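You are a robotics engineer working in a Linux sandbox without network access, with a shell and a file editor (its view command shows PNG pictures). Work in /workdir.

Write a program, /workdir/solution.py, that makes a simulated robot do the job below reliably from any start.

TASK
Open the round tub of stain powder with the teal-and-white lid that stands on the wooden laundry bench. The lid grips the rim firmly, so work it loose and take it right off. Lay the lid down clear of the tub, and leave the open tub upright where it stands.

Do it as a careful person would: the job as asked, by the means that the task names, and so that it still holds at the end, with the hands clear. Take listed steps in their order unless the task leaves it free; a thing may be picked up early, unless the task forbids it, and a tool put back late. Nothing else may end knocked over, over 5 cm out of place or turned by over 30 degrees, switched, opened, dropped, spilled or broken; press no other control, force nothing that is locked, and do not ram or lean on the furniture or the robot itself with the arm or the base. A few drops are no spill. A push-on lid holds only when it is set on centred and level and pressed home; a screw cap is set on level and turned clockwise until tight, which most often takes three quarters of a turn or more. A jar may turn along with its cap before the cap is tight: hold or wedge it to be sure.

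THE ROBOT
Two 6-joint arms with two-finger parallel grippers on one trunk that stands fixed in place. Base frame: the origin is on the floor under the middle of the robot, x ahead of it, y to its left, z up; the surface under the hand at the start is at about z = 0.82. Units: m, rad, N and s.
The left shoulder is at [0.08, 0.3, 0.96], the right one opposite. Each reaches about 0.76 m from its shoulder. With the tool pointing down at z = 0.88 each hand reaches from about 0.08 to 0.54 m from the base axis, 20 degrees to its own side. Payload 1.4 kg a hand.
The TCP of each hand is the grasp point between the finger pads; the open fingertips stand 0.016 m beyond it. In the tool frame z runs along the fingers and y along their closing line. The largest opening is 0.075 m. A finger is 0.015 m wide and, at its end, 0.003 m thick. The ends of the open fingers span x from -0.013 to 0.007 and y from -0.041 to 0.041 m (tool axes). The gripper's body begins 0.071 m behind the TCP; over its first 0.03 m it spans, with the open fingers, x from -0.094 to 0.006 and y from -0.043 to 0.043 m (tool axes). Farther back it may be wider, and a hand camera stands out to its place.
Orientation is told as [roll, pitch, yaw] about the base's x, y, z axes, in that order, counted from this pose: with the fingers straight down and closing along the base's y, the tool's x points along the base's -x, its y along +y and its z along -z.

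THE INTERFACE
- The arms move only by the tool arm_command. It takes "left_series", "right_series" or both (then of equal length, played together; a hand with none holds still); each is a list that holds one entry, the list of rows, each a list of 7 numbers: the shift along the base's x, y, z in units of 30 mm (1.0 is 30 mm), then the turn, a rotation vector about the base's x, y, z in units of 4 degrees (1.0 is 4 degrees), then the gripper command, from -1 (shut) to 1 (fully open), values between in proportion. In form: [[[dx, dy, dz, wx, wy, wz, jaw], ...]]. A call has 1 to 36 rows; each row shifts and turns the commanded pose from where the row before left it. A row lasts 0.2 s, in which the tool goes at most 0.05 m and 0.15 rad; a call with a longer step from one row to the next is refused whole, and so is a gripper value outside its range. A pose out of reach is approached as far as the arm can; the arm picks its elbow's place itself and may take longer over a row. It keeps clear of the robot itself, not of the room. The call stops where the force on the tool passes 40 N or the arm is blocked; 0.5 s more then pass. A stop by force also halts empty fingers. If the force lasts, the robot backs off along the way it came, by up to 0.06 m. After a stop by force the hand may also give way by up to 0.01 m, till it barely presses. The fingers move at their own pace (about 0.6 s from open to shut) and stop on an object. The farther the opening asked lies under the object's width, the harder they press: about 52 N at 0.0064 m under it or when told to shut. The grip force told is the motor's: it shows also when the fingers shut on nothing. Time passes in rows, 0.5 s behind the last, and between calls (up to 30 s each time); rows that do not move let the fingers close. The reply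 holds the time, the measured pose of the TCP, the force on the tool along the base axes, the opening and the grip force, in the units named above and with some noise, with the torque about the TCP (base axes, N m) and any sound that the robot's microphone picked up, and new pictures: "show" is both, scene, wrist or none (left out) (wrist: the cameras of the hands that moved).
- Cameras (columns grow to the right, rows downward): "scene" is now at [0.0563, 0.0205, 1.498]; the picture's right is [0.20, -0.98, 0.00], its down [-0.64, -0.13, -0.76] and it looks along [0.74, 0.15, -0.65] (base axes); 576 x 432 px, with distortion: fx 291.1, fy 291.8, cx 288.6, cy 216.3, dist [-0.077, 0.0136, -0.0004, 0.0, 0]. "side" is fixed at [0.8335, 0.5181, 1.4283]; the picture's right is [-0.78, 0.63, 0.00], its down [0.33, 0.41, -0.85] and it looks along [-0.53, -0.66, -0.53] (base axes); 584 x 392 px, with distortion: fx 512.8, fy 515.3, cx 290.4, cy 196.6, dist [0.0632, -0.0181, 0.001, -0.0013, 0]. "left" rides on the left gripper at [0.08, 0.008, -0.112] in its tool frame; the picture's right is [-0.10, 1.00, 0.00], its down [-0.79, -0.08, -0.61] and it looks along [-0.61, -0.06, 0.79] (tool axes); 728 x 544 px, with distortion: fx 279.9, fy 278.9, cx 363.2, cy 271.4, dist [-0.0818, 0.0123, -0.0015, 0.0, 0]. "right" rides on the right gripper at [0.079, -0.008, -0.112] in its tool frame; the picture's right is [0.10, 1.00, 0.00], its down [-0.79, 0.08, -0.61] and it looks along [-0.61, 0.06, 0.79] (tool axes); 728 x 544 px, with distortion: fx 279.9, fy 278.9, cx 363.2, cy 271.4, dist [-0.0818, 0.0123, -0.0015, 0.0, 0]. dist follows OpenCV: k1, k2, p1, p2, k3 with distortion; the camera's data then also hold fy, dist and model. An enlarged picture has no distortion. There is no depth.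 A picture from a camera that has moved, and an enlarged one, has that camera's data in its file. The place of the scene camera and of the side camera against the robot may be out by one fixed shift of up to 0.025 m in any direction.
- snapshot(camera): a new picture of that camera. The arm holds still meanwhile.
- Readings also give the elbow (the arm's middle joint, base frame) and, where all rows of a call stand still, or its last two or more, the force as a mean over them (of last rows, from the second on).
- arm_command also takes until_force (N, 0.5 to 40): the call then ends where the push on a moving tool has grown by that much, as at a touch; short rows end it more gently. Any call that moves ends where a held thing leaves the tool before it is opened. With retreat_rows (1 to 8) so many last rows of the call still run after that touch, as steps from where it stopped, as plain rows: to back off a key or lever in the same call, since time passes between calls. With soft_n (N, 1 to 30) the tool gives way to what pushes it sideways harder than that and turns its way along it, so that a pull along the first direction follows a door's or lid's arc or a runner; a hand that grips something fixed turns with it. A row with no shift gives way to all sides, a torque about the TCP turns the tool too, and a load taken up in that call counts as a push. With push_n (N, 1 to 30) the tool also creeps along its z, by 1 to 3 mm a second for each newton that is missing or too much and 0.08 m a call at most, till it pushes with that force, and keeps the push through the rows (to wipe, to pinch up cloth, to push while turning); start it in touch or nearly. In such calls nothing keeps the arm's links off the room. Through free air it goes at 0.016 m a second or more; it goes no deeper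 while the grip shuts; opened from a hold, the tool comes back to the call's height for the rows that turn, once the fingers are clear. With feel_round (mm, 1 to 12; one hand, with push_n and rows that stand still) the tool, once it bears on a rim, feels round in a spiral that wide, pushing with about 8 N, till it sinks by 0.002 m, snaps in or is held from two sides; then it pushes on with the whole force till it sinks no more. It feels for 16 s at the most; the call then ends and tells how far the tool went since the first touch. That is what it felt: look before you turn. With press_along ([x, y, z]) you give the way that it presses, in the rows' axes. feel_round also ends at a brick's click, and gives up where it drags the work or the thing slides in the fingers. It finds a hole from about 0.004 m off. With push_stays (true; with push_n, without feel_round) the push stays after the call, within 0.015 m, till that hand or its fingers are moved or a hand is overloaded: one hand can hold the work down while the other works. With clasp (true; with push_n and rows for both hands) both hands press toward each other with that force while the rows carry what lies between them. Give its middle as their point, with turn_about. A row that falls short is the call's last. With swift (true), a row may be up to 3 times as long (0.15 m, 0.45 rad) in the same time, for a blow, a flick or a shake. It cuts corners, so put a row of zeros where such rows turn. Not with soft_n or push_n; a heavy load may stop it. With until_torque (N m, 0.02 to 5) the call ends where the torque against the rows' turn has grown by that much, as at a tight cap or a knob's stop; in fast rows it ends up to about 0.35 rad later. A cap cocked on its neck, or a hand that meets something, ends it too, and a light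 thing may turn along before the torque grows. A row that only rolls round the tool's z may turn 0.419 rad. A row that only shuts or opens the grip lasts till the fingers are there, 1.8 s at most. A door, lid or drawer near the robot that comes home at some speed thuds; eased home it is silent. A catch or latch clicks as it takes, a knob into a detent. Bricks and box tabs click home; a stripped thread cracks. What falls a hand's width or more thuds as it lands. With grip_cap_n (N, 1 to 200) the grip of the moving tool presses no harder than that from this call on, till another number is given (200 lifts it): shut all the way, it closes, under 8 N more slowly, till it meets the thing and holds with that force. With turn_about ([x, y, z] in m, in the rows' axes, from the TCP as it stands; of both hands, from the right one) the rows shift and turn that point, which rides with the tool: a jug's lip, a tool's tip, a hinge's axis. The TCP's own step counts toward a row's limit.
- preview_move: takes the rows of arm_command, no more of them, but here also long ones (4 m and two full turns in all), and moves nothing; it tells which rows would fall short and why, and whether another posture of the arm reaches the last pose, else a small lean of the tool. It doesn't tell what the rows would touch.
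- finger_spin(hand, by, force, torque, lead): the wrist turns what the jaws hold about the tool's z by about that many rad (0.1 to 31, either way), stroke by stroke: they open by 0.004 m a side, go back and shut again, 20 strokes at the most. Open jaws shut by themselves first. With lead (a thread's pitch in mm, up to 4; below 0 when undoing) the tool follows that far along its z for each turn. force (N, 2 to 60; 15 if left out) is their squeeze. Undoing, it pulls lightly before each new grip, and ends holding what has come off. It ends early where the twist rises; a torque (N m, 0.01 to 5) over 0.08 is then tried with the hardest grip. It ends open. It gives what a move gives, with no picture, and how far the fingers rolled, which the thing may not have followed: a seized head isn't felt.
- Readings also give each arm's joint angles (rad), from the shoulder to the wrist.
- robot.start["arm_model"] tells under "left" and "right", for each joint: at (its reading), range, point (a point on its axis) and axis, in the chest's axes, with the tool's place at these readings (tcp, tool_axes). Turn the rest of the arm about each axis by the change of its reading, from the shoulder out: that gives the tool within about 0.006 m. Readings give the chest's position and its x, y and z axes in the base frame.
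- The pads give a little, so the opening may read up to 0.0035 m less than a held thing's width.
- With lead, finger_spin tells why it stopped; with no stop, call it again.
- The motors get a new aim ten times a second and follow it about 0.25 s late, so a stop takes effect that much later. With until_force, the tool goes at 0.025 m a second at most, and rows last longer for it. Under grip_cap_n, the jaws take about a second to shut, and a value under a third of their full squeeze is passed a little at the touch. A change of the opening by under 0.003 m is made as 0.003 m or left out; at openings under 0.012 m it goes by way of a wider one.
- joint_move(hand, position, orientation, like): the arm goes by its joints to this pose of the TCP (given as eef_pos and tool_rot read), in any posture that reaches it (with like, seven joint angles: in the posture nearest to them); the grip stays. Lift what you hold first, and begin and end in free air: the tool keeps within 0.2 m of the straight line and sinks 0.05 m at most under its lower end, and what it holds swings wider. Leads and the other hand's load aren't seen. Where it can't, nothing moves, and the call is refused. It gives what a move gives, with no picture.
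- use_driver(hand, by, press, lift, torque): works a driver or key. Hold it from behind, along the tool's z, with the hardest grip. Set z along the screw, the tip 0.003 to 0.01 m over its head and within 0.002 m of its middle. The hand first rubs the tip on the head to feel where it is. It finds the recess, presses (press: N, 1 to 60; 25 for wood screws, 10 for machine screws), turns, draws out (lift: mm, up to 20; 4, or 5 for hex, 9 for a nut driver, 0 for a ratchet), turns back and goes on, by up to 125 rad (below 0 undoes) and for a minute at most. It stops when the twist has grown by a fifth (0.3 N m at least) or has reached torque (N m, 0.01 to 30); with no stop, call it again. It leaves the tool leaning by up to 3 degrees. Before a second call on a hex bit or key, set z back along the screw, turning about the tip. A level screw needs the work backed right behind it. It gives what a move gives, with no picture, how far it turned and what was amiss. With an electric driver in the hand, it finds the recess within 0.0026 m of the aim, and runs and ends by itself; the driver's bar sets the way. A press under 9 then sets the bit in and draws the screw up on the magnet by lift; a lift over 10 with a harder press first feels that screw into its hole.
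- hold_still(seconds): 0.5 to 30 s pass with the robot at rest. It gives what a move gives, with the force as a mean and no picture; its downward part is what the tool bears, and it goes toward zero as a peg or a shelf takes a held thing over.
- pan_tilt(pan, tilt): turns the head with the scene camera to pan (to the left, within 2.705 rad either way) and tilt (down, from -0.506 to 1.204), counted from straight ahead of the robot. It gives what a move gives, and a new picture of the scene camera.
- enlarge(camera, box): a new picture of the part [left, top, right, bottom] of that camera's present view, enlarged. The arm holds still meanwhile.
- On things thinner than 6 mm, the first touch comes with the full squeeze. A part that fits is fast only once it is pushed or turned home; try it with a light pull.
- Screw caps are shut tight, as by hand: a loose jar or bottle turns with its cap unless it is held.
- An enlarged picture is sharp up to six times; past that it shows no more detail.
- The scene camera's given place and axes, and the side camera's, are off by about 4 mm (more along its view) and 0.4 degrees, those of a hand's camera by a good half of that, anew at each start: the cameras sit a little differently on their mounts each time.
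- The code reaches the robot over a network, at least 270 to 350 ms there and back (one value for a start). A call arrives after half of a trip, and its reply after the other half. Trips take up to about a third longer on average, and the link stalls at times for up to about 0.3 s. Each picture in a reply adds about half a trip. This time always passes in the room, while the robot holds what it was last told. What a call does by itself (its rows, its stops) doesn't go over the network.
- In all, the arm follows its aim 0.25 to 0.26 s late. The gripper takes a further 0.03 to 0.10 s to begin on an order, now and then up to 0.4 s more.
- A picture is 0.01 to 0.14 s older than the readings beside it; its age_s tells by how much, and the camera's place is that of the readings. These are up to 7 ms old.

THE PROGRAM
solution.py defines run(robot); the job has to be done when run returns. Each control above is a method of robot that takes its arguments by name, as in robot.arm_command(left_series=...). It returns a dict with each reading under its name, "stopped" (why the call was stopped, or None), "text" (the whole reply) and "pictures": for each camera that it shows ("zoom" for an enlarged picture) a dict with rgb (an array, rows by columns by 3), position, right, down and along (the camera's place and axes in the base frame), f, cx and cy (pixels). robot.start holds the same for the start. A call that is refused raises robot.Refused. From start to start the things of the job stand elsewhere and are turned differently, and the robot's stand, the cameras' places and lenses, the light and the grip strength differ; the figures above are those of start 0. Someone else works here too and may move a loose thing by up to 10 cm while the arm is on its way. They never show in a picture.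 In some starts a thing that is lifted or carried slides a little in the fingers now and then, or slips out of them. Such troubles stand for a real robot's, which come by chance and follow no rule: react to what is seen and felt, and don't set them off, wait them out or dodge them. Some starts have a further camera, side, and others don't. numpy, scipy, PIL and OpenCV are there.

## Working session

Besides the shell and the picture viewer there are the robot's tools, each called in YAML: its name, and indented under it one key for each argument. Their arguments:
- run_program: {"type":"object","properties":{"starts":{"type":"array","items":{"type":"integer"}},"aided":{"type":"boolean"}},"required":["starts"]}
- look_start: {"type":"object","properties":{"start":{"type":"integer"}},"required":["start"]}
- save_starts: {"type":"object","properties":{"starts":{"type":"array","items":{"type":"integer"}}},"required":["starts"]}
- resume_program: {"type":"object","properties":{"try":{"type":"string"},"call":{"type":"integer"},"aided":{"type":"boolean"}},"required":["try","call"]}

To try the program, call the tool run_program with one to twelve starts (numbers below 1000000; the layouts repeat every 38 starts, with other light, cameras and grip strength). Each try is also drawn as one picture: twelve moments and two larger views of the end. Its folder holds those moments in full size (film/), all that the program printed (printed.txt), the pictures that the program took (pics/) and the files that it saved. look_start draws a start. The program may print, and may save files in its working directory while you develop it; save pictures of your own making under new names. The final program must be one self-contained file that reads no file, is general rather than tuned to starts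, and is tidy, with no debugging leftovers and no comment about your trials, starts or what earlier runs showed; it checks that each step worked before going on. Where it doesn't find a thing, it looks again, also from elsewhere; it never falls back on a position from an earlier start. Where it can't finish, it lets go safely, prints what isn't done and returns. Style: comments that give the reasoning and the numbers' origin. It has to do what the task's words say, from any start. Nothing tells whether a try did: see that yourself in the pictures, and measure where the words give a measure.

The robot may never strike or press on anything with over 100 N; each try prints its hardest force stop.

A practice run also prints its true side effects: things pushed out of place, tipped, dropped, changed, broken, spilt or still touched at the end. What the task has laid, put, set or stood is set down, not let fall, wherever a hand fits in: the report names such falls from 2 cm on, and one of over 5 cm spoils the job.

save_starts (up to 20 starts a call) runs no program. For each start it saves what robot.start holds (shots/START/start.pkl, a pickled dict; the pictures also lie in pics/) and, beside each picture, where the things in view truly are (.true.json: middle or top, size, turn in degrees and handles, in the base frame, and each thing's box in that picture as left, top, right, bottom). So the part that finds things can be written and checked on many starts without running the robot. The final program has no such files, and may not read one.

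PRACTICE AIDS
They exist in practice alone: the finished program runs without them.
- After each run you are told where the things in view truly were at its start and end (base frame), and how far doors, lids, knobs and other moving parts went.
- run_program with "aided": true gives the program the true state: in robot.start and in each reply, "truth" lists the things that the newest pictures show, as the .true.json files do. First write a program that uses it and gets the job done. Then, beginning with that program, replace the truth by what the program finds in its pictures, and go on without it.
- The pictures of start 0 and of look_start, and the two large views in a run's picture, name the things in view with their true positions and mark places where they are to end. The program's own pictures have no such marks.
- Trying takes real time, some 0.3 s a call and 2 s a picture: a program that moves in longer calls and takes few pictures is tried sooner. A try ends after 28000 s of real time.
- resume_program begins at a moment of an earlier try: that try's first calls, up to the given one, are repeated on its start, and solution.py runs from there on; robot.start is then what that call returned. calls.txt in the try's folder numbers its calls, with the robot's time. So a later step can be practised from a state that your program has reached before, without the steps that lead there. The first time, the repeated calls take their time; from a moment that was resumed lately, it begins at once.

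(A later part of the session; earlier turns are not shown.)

View /workdir/my/v.png

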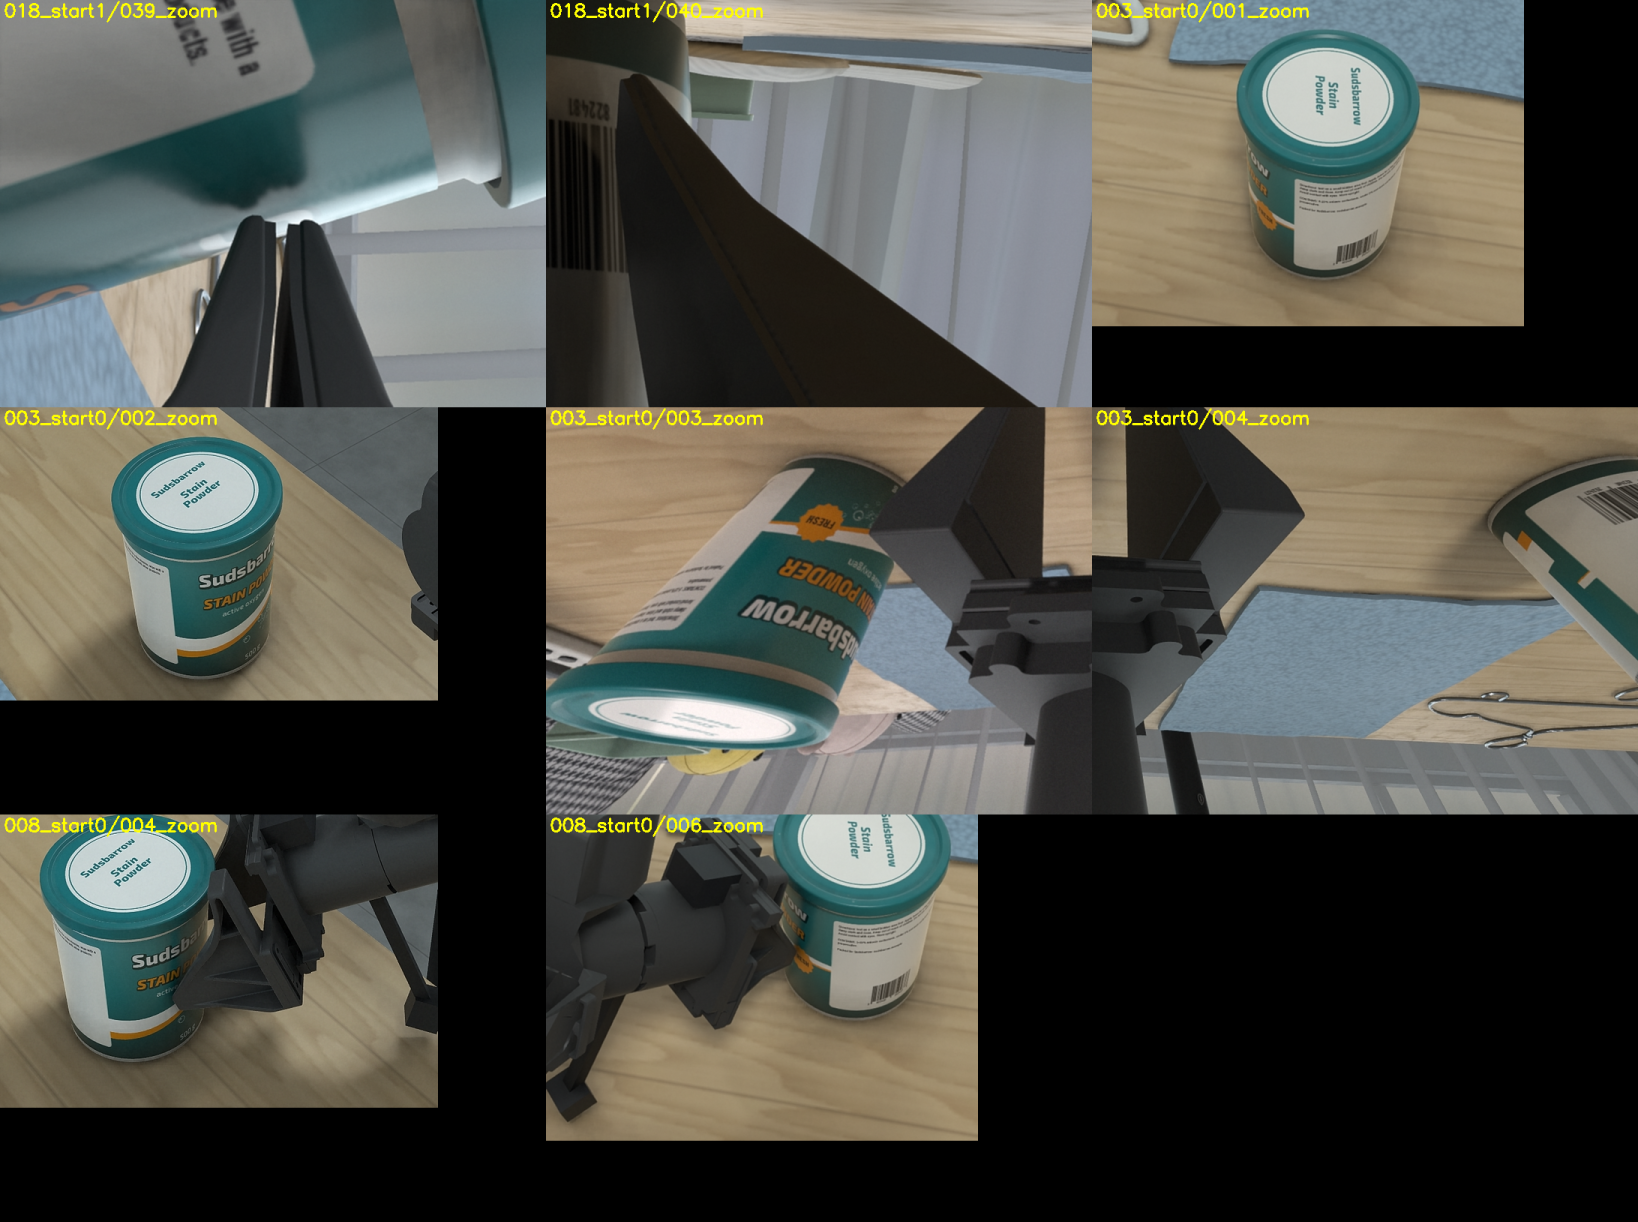

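```bash
cd /workdir && ls && cat mk.sh dbg.py && cat src/a_base.py src/b_rig.py
```

```text
an4.py
arm.py
calib.py
crop.py
dbg.py
e1.py
e10.py
e11.py
e2.py
e3.py
e4.py
e5.py
e6.py
e7.py
e8.py
e9.py
jobx.py
last.sh
lib.py
meas.py
mk.sh
mont.py
mv.py
mv2.py
my
pics
reach.py
reach2.py
runs
shots
solution.py
src
start0
summ.py
t_fit.py
t_plan.py
t_scene.py
tl.py
vis.py
#!/bin/bash
cat src/a_base.py src/b_rig.py src/c*.py src/d_plan.py dbg.py $@ > solution.py


def log(rig, tag, hands=HANDS):
    r = rig.reply
    for h in hands:
        p, R = rig.pose(h); cp, cR = rig.kin[h].pose(rig.aim[h])
        print(f"{tag:9s} t{r['t']:.1f} {h[0]} p{np.round(p,4)} e{np.round((p-cp)*1e3,1)} eR{np.round(np.degrees(turn_between(cR,R)),1)} F{r[h+'_contact_force']} gap{r[h+'_finger_gap']} g{r[h+'_grasp_force']}")
    o = ' '.join(f"{t['name'][-3:]} {t['centre']} y{t['yaw']:.0f} t{t['tilt']}" for t in r.get('truth') or [] if t['name'] in ('lid', 'stain powder tub'))
    if o and o != getattr(rig, 'o', ''): print('      ', o)
    rig.o = o
    for l in r['text'].split('\n'):
        if 'heard' in l: print('      ', l)


def tips(job, hand, tag='', with_lid=True):
    rig = job.rig
    top, axis, q = find_tub(rig.picture(hand), *job.seen[hand], 0.02, with_lid)
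    p, R = rig.pose(hand); g = rig.gap(hand); o = []
    for s in (-1, 1):
        for x in (0.004,):
            d = p + R @ [x, s * job.stance.sense * (g / 2 + 0.0015), TIP_Z] - top
            depth = -d @ axis
            o.append(f"({depth*1e3:.1f},{(np.linalg.norm(d + depth * axis) - wall_radius(depth))*1e3:.1f})")
    lean = np.degrees(np.arcsin(-(R[:, 1] * job.stance.sense) @ unit(np.cross(np.cross(axis, top - p), axis))))
    print(f"   {tag} {hand} q{q:.2f} top{np.round(top,4)} tilt{np.round(np.degrees(axis[:2]),1)} tips(depth,clear) {' '.join(o)} lean {lean:.1f} dip {np.degrees(np.arcsin(-R[:,2]@axis)):.1f}")
"""Open the snap-lid tub of stain powder and lay the lid on the bench.

The lid (112 mm) and the tub (about 100 mm) are both wider than the jaws (75 mm), so neither can
be gripped across. One hand (the prop) backs the tub with the V of its open fingers. From the
other side, the second hand (the prier) presses its lower fingertip on the tub's wall and opens
its jaws: the upper finger pushes the lid's lip up while friction at the lower one holds the tub
down. The two forces cancel within the hand, so nothing tips the tub and nothing flies when the
lid pops. The prier then pinches the loose lid's edge, lifts it off and lays it on bare bench.

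The arms' readings are off by up to 2 cm and several degrees, so each hand is aligned by its own
camera. Units are m, rad and N; names ending in _DEG are in degrees.
"""
import cv2
import numpy as np
from scipy.spatial.transform import Rotation

# ---- The things, measured in pictures ----------------------------------------------------------
BENCH_Z = 0.82        # given with the job
LID_R, LID_H = 0.0555, 0.010
LIP_R = 0.0533        # where the lid's dark underside ends, seen from below
TUB_H = 0.129         # bench to the top of the seated lid
WALL_R_TOP, WALL_R_FOOT = 0.0517, 0.0464   # the wall's radius under the lip and at the bench
LABEL_TOP, LABEL_FOOT = 0.0158, 0.126      # the label's edges, down from the lid's top
LID_TOP_Z = BENCH_Z + TUB_H

# ---- The robot ---------------------------------------------------------------------------------
HANDS = ("left", "right")
SIDE = {"left": 1, "right": -1}
MAX_GAP = 0.075
TIP_Z = 0.016         # fingertips beyond the TCP
JOINTS = [0, 1, 3, 4, 5, 6]                # the third of the seven readings is no real joint
# The joints act as springs (N m / rad): read force against the command's offset.
JOINT_STIFFNESS = np.array([80.0, 80.0, 80.0, 10.0, 10.0, 10.0])
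TOOL_DOWN = np.diag([-1.0, 1.0, -1.0])     # tool axes at roll = pitch = yaw = 0
UP = np.array([0.0, 0.0, 1.0])


class Trouble(Exception):
    """A step did not work."""


class Stopped(Trouble):
    """The robot ended a move early."""


# ---- Geometry ----------------------------------------------------------------------------------
def unit(v):
    return np.asarray(v, float) / np.linalg.norm(v, axis=-1, keepdims=True)


def turn(rotvec):
    return cv2.Rodrigues(np.asarray(rotvec, float))[0]


def turn_between(start, end):
    return Rotation.from_matrix(end @ start.T).as_rotvec()


def heading(azimuth_deg, dip_deg=0.0):
    """Unit vector at this azimuth (from x toward y), dipping below the level."""
    azimuth, dip = np.radians([azimuth_deg, dip_deg])
    return np.array([np.cos(azimuth) * np.cos(dip), np.sin(azimuth) * np.cos(dip), -np.sin(dip)])


def axes_from(z, y):
    """Axes (as columns) with this z, and y as near to the given one as can be."""
    z = unit(z)
    y = unit(y - z * (y @ z))
    return np.column_stack([np.cross(y, z), y, z])


def wall_radius(depth):
    """The tub's radius so far under the lid's top."""
    return WALL_R_TOP + (WALL_R_FOOT - WALL_R_TOP) * (depth - LID_H) / (TUB_H - LID_H)


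class Kinematics:
    """One arm's chain, from the model that the robot gives. A pose is (position, axes)."""

    def __init__(self, start, hand):
        model, chest = start["arm_model"][hand], np.array(start["chest position"])
        self.zero = np.array(model["at"])[JOINTS]
        self.low, self.high = np.array(model["range"])[JOINTS].T
        self.points = np.array(model["point"])[JOINTS] + chest
        self.axes = unit(np.array(model["axis"])[JOINTS])
        self.tcp = np.array(model["tcp"]) + chest
        self.tool = Rotation.from_matrix(np.array(model["tool_axes"]).T).as_matrix()

    def chain(self, q):
        """The tool's pose and the Jacobian at these joint angles."""
        rot, shift, points, axes = np.eye(3), np.zeros(3), [], []
        for point, axis, angle in zip(self.points, self.axes, q - self.zero):
            points.append(rot @ point + shift)
            axes.append(rot @ axis)
            step = turn(axis * angle)
            shift, rot = shift + rot @ (point - step @ point), rot @ step
        tcp, axes = rot @ self.tcp + shift, np.array(axes)
        return (tcp, rot @ self.tool), np.vstack([np.cross(axes, tcp - points).T, axes.T])

    def pose(self, q):
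        return self.chain(q)[0]

    def solve(self, pose, q):
        """Joint angles near q for this pose, and how far they fall short (m; 1 rad as 0.2 m)."""
        weight = np.array([1, 1, 1, 0.2, 0.2, 0.2])
        for _ in range(40):
            (tcp, axes), jac = self.chain(q)
            miss = np.r_[pose[0] - tcp, turn_between(axes, pose[1])] * weight
            if np.linalg.norm(miss) < 2e-5:
                break
            jac = jac * weight[:, None]
            step = jac.T @ np.linalg.solve(jac @ jac.T + 1e-4 * np.eye(6), miss)
            q = np.clip(q + step / max(1.0, np.abs(step).max() / 0.4), self.low, self.high)
        return q, np.linalg.norm(miss)

    def margin(self, q):
        """Least distance to a joint's end, or to the stretched elbow (its last 0.4 rad)."""
        return min((q - self.low).min(), (self.high - q).min(), q[2] - self.low[2] - 0.4)

    def wind_up(self, q, force, at):
        """Joint offsets by which the springs press with this force at this point (tool axes)."""
        (_, axes), jac = self.chain(q)
        return jac.T @ np.r_[force, np.cross(axes @ at, force)] / JOINT_STIFFNESS


# ---- Moving ------------------------------------------------------------------------------------
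class Rig:
    """Both arms. Rows are steps of the commanded pose, so that pose is tracked here."""

    def __init__(self, robot):
        self.robot, self.reply, self.heard = robot, robot.start, ""
        self.kin = {hand: Kinematics(robot.start, hand) for hand in HANDS}
        self.aim = {hand: self.joints(hand) for hand in HANDS}
        self.opening = {hand: MAX_GAP for hand in HANDS}

    def joints(self, hand):
        """The joint angles, refined by the tool's pose, which is read more finely."""
        rough = np.array(self.reply[hand + "_joint angles"])[JOINTS]
        return self.kin[hand].solve(self.pose(hand), rough)[0]

    def pose(self, hand):
        axes = Rotation.from_euler("xyz", self.reply[hand + "_tool_rot"]).as_matrix() @ TOOL_DOWN
        return np.array(self.reply[hand + "_eef_pos"]), axes

    def gap(self, hand):
        return self.reply[hand + "_finger_gap"]

    def solve(self, hand, pose, near=None):
        q, miss = self.kin[hand].solve(pose, self.aim[hand] if near is None else near)
        if miss > 0.012:
            raise Trouble(f"the {hand} arm cannot reach {np.round(pose[0], 3)}")
        return q

    def move(self, aims, gaps=None, step=0.025, rest=1, **options):
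        """Take the joints straight to their aims, at most `step` m a row, both arms together."""
        self.opening.update(gaps or {})
        goals = {hand: self.aim[hand] for hand in gaps or {}}
        goals.update({hand: np.clip(q, self.kin[hand].low, self.kin[hand].high)
                      for hand, q in aims.items()})
        count = max(self._row_count(hand, goal, step) for hand, goal in goals.items())
        ways = {hand: np.r_[np.linspace(self.aim[hand], goal, count + 1), np.tile(goal, (rest, 1))]
                for hand, goal in goals.items()}
        for first in range(0, count + rest, 36):                # a call takes 36 rows
            parts = {hand: way[first:first + 37] for hand, way in ways.items()}
            series = {hand + "_series": [self._rows(hand, part)] for hand, part in parts.items()}
            self.reply = self.robot.arm_command(**series, **options)
            self.heard += " ".join(line for line in self.reply["text"].splitlines()
                                   if "heard" in line)
            if self.reply["stopped"]:
                self.aim.update({hand: self.joints(hand) for hand in goals})
                raise Stopped(self.reply["stopped"])
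            self.aim.update({hand: part[-1] for hand, part in parts.items()})

    def _row_count(self, hand, goal, step):
        """Rows needed so that none shifts more than `step` or turns more than 0.12 rad."""
        poses = [self.kin[hand].pose(q) for q in np.linspace(self.aim[hand], goal, 9)]
        need = max(max(np.linalg.norm(b[0] - a[0]) / step,
                       np.linalg.norm(turn_between(a[1], b[1])) / 0.12)
                   for a, b in zip(poses, poses[1:]))
        return max(1, int(np.ceil(8 * need)))

    def _rows(self, hand, way):
        poses = [self.kin[hand].pose(q) for q in way]
        jaw = float(np.clip(2 * self.opening[hand] / MAX_GAP - 1, -1, 1))
        return [((b[0] - a[0]) / 0.03).tolist()
                + (np.degrees(turn_between(a[1], b[1])) / 4).tolist() + [jaw]
                for a, b in zip(poses, poses[1:])]

    def go(self, poses, gaps=None, step=0.025, within=None):
        """Move to these poses. With `within`, feed what each joint still lacks back into its
        aim until the tool reads that near: friction leaves it up to 7 mm short."""
        goals = {hand: self.solve(hand, pose) for hand, pose in poses.items()}
        self.move(goals, gaps, step)
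        for _ in range(5 if within else 0):
            off = [hand for hand, q in goals.items() if self._miss(hand, q) > within]
            if not off:
                break
            self.move({hand: self.aim[hand] + goals[hand] - self.joints(hand) for hand in off})

    def _miss(self, hand, q):
        """How far the tool is from where these angles put it; a degree counts as 1.5 mm."""
        (tcp, axes), (goal, goal_axes) = self.pose(hand), self.kin[hand].pose(q)
        return max(np.linalg.norm(tcp - goal),
                   0.085 * np.linalg.norm(turn_between(axes, goal_axes)))

    def picture(self, camera):
        self.reply = {**self.reply, **self.robot.snapshot(camera=camera)}
        return self.reply["pictures"][camera]
```

```bash
cd /workdir && cat src/c1_scene.py src/c2_fit.py src/d_plan.py
```

```text
# ---- Seeing ------------------------------------------------------------------------------------
def project(pic, points):
    """Pixels of these points; those behind the camera or far outside its view go off picture."""
    rel = np.asarray(points, float) - pic["position"]
    depth = np.maximum(rel @ pic["along"], 1e-6)
    x, y = rel @ pic["right"] / depth, rel @ pic["down"] / depth
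    r2 = np.minimum(x * x + y * y, 4.0)
    k1, k2, p1, p2, k3 = pic["dist"]
    gain = 1 + k1 * r2 + k2 * r2 ** 2 + k3 * r2 ** 3
    u = x * gain + 2 * p1 * x * y + p2 * (r2 + 2 * x * x)
    v = y * gain + 2 * p2 * x * y + p1 * (r2 + 2 * y * y)
    pixels = np.stack([pic["cx"] + pic["f"] * u, pic["cy"] + pic["fy"] * v], -1)
    return np.where(r2[..., None] < 4.0, pixels, -1000.0)


def sample(image, pixels, outside=0.0):
    """The image's values at these pixels, interpolated."""
    flat = pixels.reshape(-1, 2).astype(np.float32)
    padded = np.pad(flat, ((0, -len(flat) % 1024), (0, 0))).reshape(-1, 1024, 2)
    values = cv2.remap(image.astype(np.float32), padded, None, cv2.INTER_LINEAR,
                       borderMode=cv2.BORDER_CONSTANT, borderValue=outside)
    depth = image.shape[2:]
    return values.reshape((-1,) + depth)[:len(flat)].reshape(pixels.shape[:-1] + depth)


def tealness(rgb):
    """About 0.2 on the lid and the label, in light or shade; near or below 0 on grey and wood."""
    rgb = np.asarray(rgb, np.float32)
    return (rgb[..., 1:].min(-1) - rgb[..., 0]) / (rgb.sum(-1) + 25)


CELL = 0.002
PLAN = np.stack(np.meshgrid(np.arange(0.15, 0.95, CELL), np.arange(-0.6, 0.6, CELL),
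                            indexing="ij"), -1)


def plan_view(pic, z):
    """The picture laid onto the level plane at this height."""
    return sample(pic["rgb"], project(pic, np.dstack([PLAN, np.full(PLAN.shape[:2], z)])))


def ring_mean(image, inner, outer):
    """At each cell of a plan view, the mean over a ring about it."""
    steps = np.arange(-int(outer / CELL), int(outer / CELL) + 1) * CELL
    radius = np.hypot(*np.meshgrid(steps, steps))
    kernel = ((radius >= inner) & (radius <= outer)).astype(np.float32)
    return cv2.filter2D(image.astype(np.float32), -1, kernel / kernel.sum())


def find_lid(pic, z):
    """The middle of the lid's top at this height, or None: a teal ring round an 80 mm white disc.
    The lid scores over 0.8, nothing else over 0.4."""
    view = plan_view(pic, z)
    teal = np.clip((tealness(view) - 0.08) / 0.07, 0, 1)
    pale = (1 - teal) * (view.min(-1) > np.maximum(0.6 * view.max(-1), 40))
    score = ring_mean(teal, 0.043, 0.053) * ring_mean(pale, 0, 0.038)
    best = np.unravel_index(score.argmax(), score.shape)
    return np.r_[PLAN[best], z] if score[best] > 0.5 else None


def around(pic, top, axis):
    """Axes with z along this axis and x toward the camera, and the camera's place in them."""
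    toward = pic["position"] - top
    axes = axes_from(axis, np.cross(axis, toward))
    return axes, toward @ axes


def circle(radius, depth, angles):
    """Points at these angles on a circle about z, so far under the origin."""
    angles, radius, depth = np.broadcast_arrays(angles, radius, depth)
    return np.stack([radius * np.cos(angles), radius * np.sin(angles), -depth], -1)


def search_tub(pic, top, axis, reach):
    """Guesses (top, axis), best first, for the tub within `reach` of `top`: random poses are
    rated by the colours that they predict, and the best are scattered ever less widely."""
    axes, camera = around(pic, top, axis)
    ends = np.array([-1, 1]) * np.arccos(LID_R / camera[0])
    front = np.linspace(-0.75, 0.75, 9) * ends[1]
    lid, band, strip = LID_H / 2, (LID_H + LABEL_TOP) / 2, LABEL_TOP + 0.003
    blurred = cv2.GaussianBlur(pic["rgb"], (0, 0), 1.0)
    teal = np.clip((tealness(blurred) - 0.03) / 0.1, 0, 1)
    dark = np.clip((90.0 - blurred[..., 0]) / 40, 0, 1)
    clues = [(teal, circle(LID_R, lid, front), 1.0),
             (teal, circle(WALL_R_TOP, strip, front), 1.0),
             (teal, circle(WALL_R_TOP, band, front), -1.0),
             (teal, circle(LID_R + 0.003, lid, ends), -1.0),
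             (teal, circle(WALL_R_TOP + 0.003, strip, ends), -1.0),
             (dark, circle(WALL_R_FOOT, LABEL_FOOT - 0.004, front), 0.7),
             (dark, circle(WALL_R_FOOT + 0.004, TUB_H + 0.004, front), -0.7)]
    random, spread = np.random.default_rng(0), np.array([reach, reach, 0.03, 0.12, 0.12])
    poses = random.uniform(-1, 1, (20000, 5)) * spread
    for share in (0.2, 0.14, 0.1, 0.07, 0.05, 0.03, 0):
        shift, tilt = poses[:, None, :3], poses[:, None, 3:] @ np.eye(3)[:2]
        score = sum(weight * sample(image, project(
            pic, top + (points + shift + np.cross(tilt, points)) @ axes.T)).mean(1)
            for image, points, weight in clues)
        best = poses[np.argsort(-score)[:150]]
        poses = np.tile(best, (20, 1)) + random.normal(size=(3000, 5)) * spread * share
        poses[:150] = best
    DEBUG.update(score=score.max())
    return [(top + axes @ pose[:3], turn(axes[:, :2] @ pose[3:]) @ axis) for pose in best[::15]]


def ring_edges(camera, radius, depth, light_side):
    """Edge model of a ring's near half: points, tangents and the way to the lighter side."""
    angles = np.linspace(-0.85, 0.85, 25) * np.arccos(radius / camera[0])
    return (circle(radius, depth, angles), circle(1, 0, angles + np.pi / 2),
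            np.tile(light_side * UP, (25, 1)))


def tub_edges(camera, with_lid):
    """The label's upper and lower edge, the wall's outline and, if asked, the lid's lower edge."""
    edges = [ring_edges(camera, wall_radius(LABEL_TOP), LABEL_TOP, 1),
             ring_edges(camera, wall_radius(LABEL_FOOT), LABEL_FOOT, -1)]
    if with_lid:
        # From below, the lid's dark underside reaches in to the wall.
        edges.append(ring_edges(camera, LID_R if -camera[2] < LID_H else LIP_R, LID_H, -1))
    depths = np.linspace(LABEL_TOP + 0.003, LABEL_FOOT - 0.003, 18)
    for angle in np.array([-1, 1]) * np.arccos(wall_radius(-camera[2]) / camera[0]):
        edges.append((circle(wall_radius(depths), depths, angle), np.tile(UP, (18, 1)),
                      np.zeros((18, 3))))
    return [np.concatenate(part) for part in zip(*edges)]


def find_edges(pic, shades, points, tangents, lighter, span):
    """For each model point: its pixel, the edge's normal, the way along that to the strongest
    step within `span` pixels, and whether there is one. Teal has next to no red, so steps of
    known sign are sought in red; outlines, whose background is unknown, in all colours."""
    pixels = project(pic, points)
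    normals = unit((project(pic, points + 1e-3 * tangents) - pixels)[:, ::-1] * [1, -1] + 1e-9)
    sign = np.sign(((project(pic, points + 1e-3 * lighter) - pixels) * normals).sum(1))
    ways = np.arange(-span - 1.5, span + 1.6, 0.5)
    lines = pixels[:, None] + ways[:, None] * normals[:, None]
    profile = sample(shades, lines)
    rise = profile[:, 4:] - profile[:, :-4]
    strength = np.where(sign[:, None] != 0, rise[..., 0] * sign[:, None],
                        np.linalg.norm(rise, axis=-1))
    rows, peak = np.arange(len(points)), strength[:, 1:-1].argmax(1) + 1
    before, at, after = (strength[rows, peak + i] for i in (-1, 0, 1))
    offsets = ways[peak + 2] + 0.25 * (after - before) / np.maximum(2 * at - before - after, 1e-6)
    inside = ((lines > 1) & (lines < np.array(shades.shape[1::-1]) - 2)).all((1, 2))
    return pixels, normals, offsets, inside & (at > 0.06) & (at >= before) & (at >= after)


def fit_edges(pic, shades, top, axis, model, spans, slack=(0.02, 0.06)):
    """Shift and tilt a round thing until its model's edges lie on the picture's. `slack` is how
    far (m, rad) the guess may be out. Also returns the share of edge points that agree."""
    prior, moved = np.repeat(1 / np.array(slack), [3, 2]), np.zeros(5)
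    for span in spans:
        axes, camera = around(pic, top, axis)
        arms, tangents, lighter = (part @ axes.T for part in model(camera))
        pixels, normals, offsets, found = find_edges(pic, shades, top + arms, tangents, lighter, span)
        motions = [*np.eye(3), np.cross(axes[:, 0], arms), np.cross(axes[:, 1], arms)]
        slopes = np.stack([((project(pic, top + arms + 1e-4 * motion) - pixels) * normals).sum(1)
                           for motion in motions], 1) / 1e-4
        step = np.zeros(5)
        for scale in (span, span / 2, span / 4, span / 4):          # Cauchy weights
            weight = found / np.sqrt(1 + ((offsets - slopes @ step) / scale) ** 2) / 1.5
            step = np.linalg.lstsq(np.vstack([slopes * weight[:, None], np.diag(prior)]),
                                   np.r_[offsets * weight, -prior * moved], rcond=None)[0]
        moved += step
        top, axis = top + step[:3], turn(axes[:, :2] @ step[3:]) @ axis
    DEBUG.update(pixels=pixels, normals=normals, offsets=offsets, found=found)
    return top, axis, np.mean(found & (np.abs(offsets) < 1.2))


DEBUG = {}


def find_tub(pic, top, axis, reach, with_lid=True):
    def model(camera):
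        return tub_edges(camera, with_lid)

    shades = cv2.GaussianBlur(np.log(pic["rgb"].astype(np.float32) + 15), (0, 0), 0.8)
    fits = [fit_edges(pic, shades, *guess, model, (8, 6, 4, 3))
            for guess in search_tub(pic, top, axis, reach)]
    DEBUG.update(qs=np.array([f[2] for f in fits]))
    top, axis, _ = max(fits, key=lambda fit: fit[2])
    return fit_edges(pic, shades, top, axis, model, (4, 3, 3))


# ---- Where the hands go ------------------------------------------------------------------------
PRY_SKEW_DEG, PRY_DIP_DEG, PRY_LEAN_DEG = 40, 6, 5.5
PRY_DEPTH = 0.021
PRY_GAP = 0.002
PROP_DIP_DEG = 15
PROP_DEPTH = 0.031
PINCH_DIP_DEG, PINCH_GAP = 5, 0.032
SQUEEZES = (22, 27, 31)
STANDOFF = 0.07
PRY_POSTURE = np.array([0.3, 0.8, 1.8, -1.0, 1.0, 1.7])
PROP_POSTURE = np.array([0.1, 0.4, 2.1, -0.6, 0.8, -0.3])


class Stance:
    """How the hands meet the tub. Poses are relative to the middle of the lid's top."""

    def __init__(self, prier, push_deg, prop_skew_deg):
        self.prier, self.prop = prier, HANDS[1 - HANDS.index(prier)]
        self.sense = -SIDE[prier]
        self.push_deg, self.prop_skew_deg = push_deg, prop_skew_deg
        self.push = self.heading(push_deg)
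        self.postures = {self.prier: PRY_POSTURE, self.prop: PROP_POSTURE}

    def heading(self, azimuth_deg, dip_deg=0.0):
        return heading(self.sense * azimuth_deg, dip_deg)

    def pry_point(self, gap):
        return np.array([0.003, -self.sense * (gap / 2 + 0.001), TIP_Z])

    def pry_pose(self, back=0.0):
        z = self.heading(self.push_deg - PRY_SKEW_DEG, PRY_DIP_DEG)
        along = self.heading(self.push_deg - 90)
        y = UP - np.tan(np.radians(PRY_LEAN_DEG)) * self.push
        axes = axes_from(z, self.sense * (y - along * (y @ z) / (along @ z)))
        touch = -self.push * (wall_radius(PRY_DEPTH) + back) - UP * PRY_DEPTH
        return touch - axes @ self.pry_point(PRY_GAP), axes

    def prop_pose(self, back=0.0):
        azimuth = self.push_deg - 180 + self.prop_skew_deg
        level = self.heading(azimuth)
        axes = axes_from(self.heading(azimuth, PROP_DIP_DEG), np.cross(UP, level))
        chord = np.sqrt(wall_radius(PROP_DEPTH) ** 2 - (MAX_GAP / 2) ** 2)
        return -level * (chord + back) - UP * PROP_DEPTH - axes @ [-0.005, 0, TIP_Z], axes

    def pinch_pose(self, back=0.0):
        azimuth = self.push_deg - PRY_SKEW_DEG - 5
        axes = axes_from(self.heading(azimuth, PINCH_DIP_DEG), self.sense * UP)
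        return -self.heading(azimuth) * (WALL_R_TOP + back + TIP_Z), axes

    def poses(self, back):
        return {self.prier: self.pry_pose(back), self.prop: self.prop_pose(back)}

    def standoffs(self):
        """Each hand points at the tub from a distance, so that its camera sees all of it."""
        reach = LID_R + STANDOFF + TIP_Z
        return {hand: (-reach * unit(axes[:, 2] * [1, 1, 0]) + UP * tcp[2], axes)
                for hand, (tcp, axes) in self.poses(0).items()}

    def loads(self, squeeze, gap):
        return {self.prier: (squeeze * self.push, self.pry_point(gap)),
                self.prop: (-squeeze * (self.push + 0.15 * UP), np.array([0, 0, TIP_Z]))}

    def margin(self, kin, top):
        margins = []
        for hand, q in self.postures.items():
            for tcp, axes in (self.standoffs()[hand], self.poses(0)[hand]):
                # Read poses lie some 12 mm higher and 3 degrees more nose-up than true ones.
                lift = turn(np.radians(3) * unit(np.cross(axes[:, 2], UP)))
                q, miss = kin[hand].solve((top + tcp + 0.012 * UP, lift @ axes), q)
                margins.append(kin[hand].margin(q) - 20 * miss)
            wound = q + kin[hand].wind_up(q, *self.loads(SQUEEZES[-1], 0.02)[hand])
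            margins.append(kin[hand].margin(wound))
        return min(margins)


def choose_stance(kin, top):
    prier = "right" if top[1] >= 0 else "left"
    options = [Stance(prier, push, skew) for push in range(80, 126, 5) for skew in (15, 25, 35)]
    return max(options, key=lambda stance: stance.margin(kin, top))
```

```bash
cd /workdir && cat jobx.py e8.py e11.py
```

```text
class Job:
    def __init__(self, robot):
        self.rig = Rig(robot)
        self.stance, self.seen = None, {}

    def placed(self, poses):
        out = {}
        for hand, (tcp, axes) in poses.items():
            top, axis = self.seen[hand]
            tilt = turn(np.cross(UP, axis))
            out[hand] = top + tilt @ tcp, tilt @ axes
        return out

    def sight(self, hand, reach, with_lid=True):
        top, axis, share = find_tub(self.rig.picture(hand), *self.seen[hand], reach, with_lid)
        if share < 0.68:
            raise Trouble(f"the {hand} camera does not see the tub")
        self.seen[hand] = top, axis




class Job:
    def __init__(self, robot):
        self.rig = Rig(robot)
        self.stance, self.seen = None, {}

    def placed(self, poses):
        out = {}
        for hand, (tcp, axes) in poses.items():
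            top, axis = self.seen[hand]
            tilt = turn(np.cross(UP, axis))
            out[hand] = top + tilt @ tcp, tilt @ axes
        return out

    def sight(self, hand, reach, with_lid=True):
        top, axis, share = find_tub(self.rig.picture(hand), *self.seen[hand], reach, with_lid)
        if share < 0.68:
            raise Trouble(f"the {hand} camera does not see the tub")
        self.seen[hand] = top, axis


def run(robot):
    job = Job(robot); rig = job.rig
    top = find_lid(robot.start["pictures"]["scene"], LID_TOP_Z)
    st = job.stance = choose_stance(rig.kin, top)
    print(top, st.prier, st.push_deg, st.prop_skew_deg)
    rig.go({h: (rig.pose(h)[0] + [0.02, 0, 0.07], rig.pose(h)[1]) for h in HANDS})
    so = st.standoffs()
    rig.move({h: rig.solve(h, (top + so[h][0] + 0.12 * UP, so[h][1]), st.postures[h]) for h in HANDS}, {st.prier: PRY_GAP})
    rig.go({h: (top + so[h][0] + 0.012 * UP, so[h][1]) for h in HANDS})
    for h in HANDS:
        job.seen[h] = top, UP
        job.sight(h, 0.045)
    rig.go(job.placed(st.poses(0.022)), step=0.015)
    for h in HANDS: job.sight(h, 0.02)
    rig.go(job.placed(st.poses(0.006)), step=0.008, within=0.002)
    log(rig, 'close')
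    for h in HANDS: job.sight(h, 0.02)
    hold = {h: rig.solve(h, pose) for h, pose in job.placed(st.poses(0)).items()}
    rig.move({h: rig.aim[h] + hold[h] - rig.joints(h) for h in HANDS}, step=0.004)
    log(rig, 'touch')
    def press(N, gap, **kw):
        aims = {}
        for h, (force, at) in st.loads(N, gap).items():
            q = hold[h]
            if h == st.prier:
                tcp, axes = rig.kin[h].pose(q)
                q = rig.solve(h, (tcp + axes @ (st.pry_point(PRY_GAP) - at), axes), q)
            aims[h] = q + rig.kin[h].wind_up(q, force, at)
        rig.move(aims, {st.prier: gap}, **kw)
    for N in (7, 14, 22):
        press(N, PRY_GAP, step=0.008)
        log(rig, f'N{N}',[st.prier])
    tips(job, st.prier)
    for gap in np.arange(0.006, 0.0231, 0.0035):
        press(N, gap, rest=3)
        log(rig, f'gap{gap:.3f}', [st.prier])
        if 'pop' in rig.heard: break
    tips(job, st.prier, 'pop', False)
    press(0, gap, step=0.008)
    rig.go(job.placed({st.prier: st.pry_pose(0.02)}), step=0.008)
    h = st.prier
    rig.go(job.placed({h: st.pinch_pose(0.02)}), {h: PINCH_GAP}, step=0.012)
    job.sight(h, 0.02, False)
    rig.go(job.placed({h: st.pinch_pose(0.006)}), step=0.008, within=0.002)
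    job.sight(h, 0.02, False)
    log(rig, 'pre', [h])
    q = rig.solve(h, job.placed({h: st.pinch_pose(0)})[h])
    rig.move({h: q + rig.kin[h].wind_up(q, 5 * rig.pose(h)[1][:, 2], np.array([0, 0, TIP_Z]))}, step=0.004, rest=2)
    log(rig, 'in', [h])
    tips(job, h, 'in', False)
    rig.move({}, {h: 0.0}, rest=4)
    log(rig, 'pinch', [h])
    rig.picture(h)
    tcp, axes = rig.pose(h)
    rig.go({h: (tcp + 0.04 * UP, axes)}, step=0.006)
    log(rig, 'lift', [h])
    rig.picture(h); rig.picture('scene')
CONF = [(0, -5, 0, 0.012), (0, 8, 0, 0.06), (12, -3, 10, 0.012), (25, 3, -12, 0.06), (0, -10, 0, 0.012)]
PUSH, PSKEW = 75, 35


def run(robot):
    job = Job(robot); rig = job.rig
    top = find_lid(robot.start["pictures"]["scene"], LID_TOP_Z)
    st = job.stance = Stance('right', PUSH, PSKEW)
    P, B = st.prier, st.prop
    def pose(skew, dip, roll, gap, back):
        z = st.heading(st.push_deg - skew, dip)
        axes = axes_from(z, UP) @ turn([0, 0, -np.radians(roll)])
        at = np.array([0.004 * (skew > 0), -(gap / 2 + 0.001), TIP_Z])
        return (-st.push * (wall_radius(0.032) + back) - UP * 0.032 - axes @ at, axes), at
    rig.go({h: (rig.pose(h)[0] + [0.02, 0, 0.07], rig.pose(h)[1]) for h in HANDS})
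    so = st.standoffs(); so[P] = pose(0, 3, 0, 0.012, 0.07)[0]
    rig.move({h: rig.solve(h, (top + so[h][0] + 0.12 * UP, so[h][1]), st.postures[h]) for h in HANDS}, {P: 0.012})
    rig.go({h: (top + so[h][0] + 0.012 * UP, so[h][1]) for h in HANDS})
    for h in HANDS:
        job.seen[h] = top, UP
        job.sight(h, 0.045)
    rig.go(job.placed({B: st.prop_pose(0.02)}), step=0.015)
    for c in CONF:
        gap = c[3]
        rig.go(job.placed({P: pose(*c, 0.015)[0]}), {P: gap}, step=0.015)
        for h in HANDS: job.sight(h, 0.02)
        rig.go(job.placed({P: pose(*c, 0.003)[0], B: st.prop_pose(0.003)}), step=0.008, within=0.003)
        (pp, at) = pose(*c, 0)
        hold = {h: rig.solve(h, p) for h, p in job.placed({P: pp, B: st.prop_pose(0)}).items()}
        def press(N, D):
            rig.move({P: hold[P] + rig.kin[P].wind_up(hold[P], N * st.push - D * UP, at),
                      B: hold[B] + rig.kin[B].wind_up(hold[B], -N * (st.push + 0.15 * UP), np.array([0, 0, TIP_Z]))}, step=0.01, rest=2)
        press(14, 0)
        print('CONF', c, 'lean %.1f' % -np.degrees(np.arcsin(pp[1][:, 1] @ st.push)), np.round(hold[P], 2), rig.reply[P + '_contact_force'])
        tips(job, P)
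        z0 = rig.pose(P)[0][2]; o = []
        for D in (3, 5, 7, 9, 11):
            press(14, D)
            dz = rig.pose(P)[0][2] - z0
            o.append(f"D{D} dz{dz*1e3:.1f} Fz{rig.reply[P + '_contact_force'][2]}")
            if dz < -0.012: break
        print('    ', ' | '.join(o))
        press(0, 0)
        tcp, axes = rig.pose(P)
        rig.go({P: (tcp - 0.015 * st.push, axes)})
```

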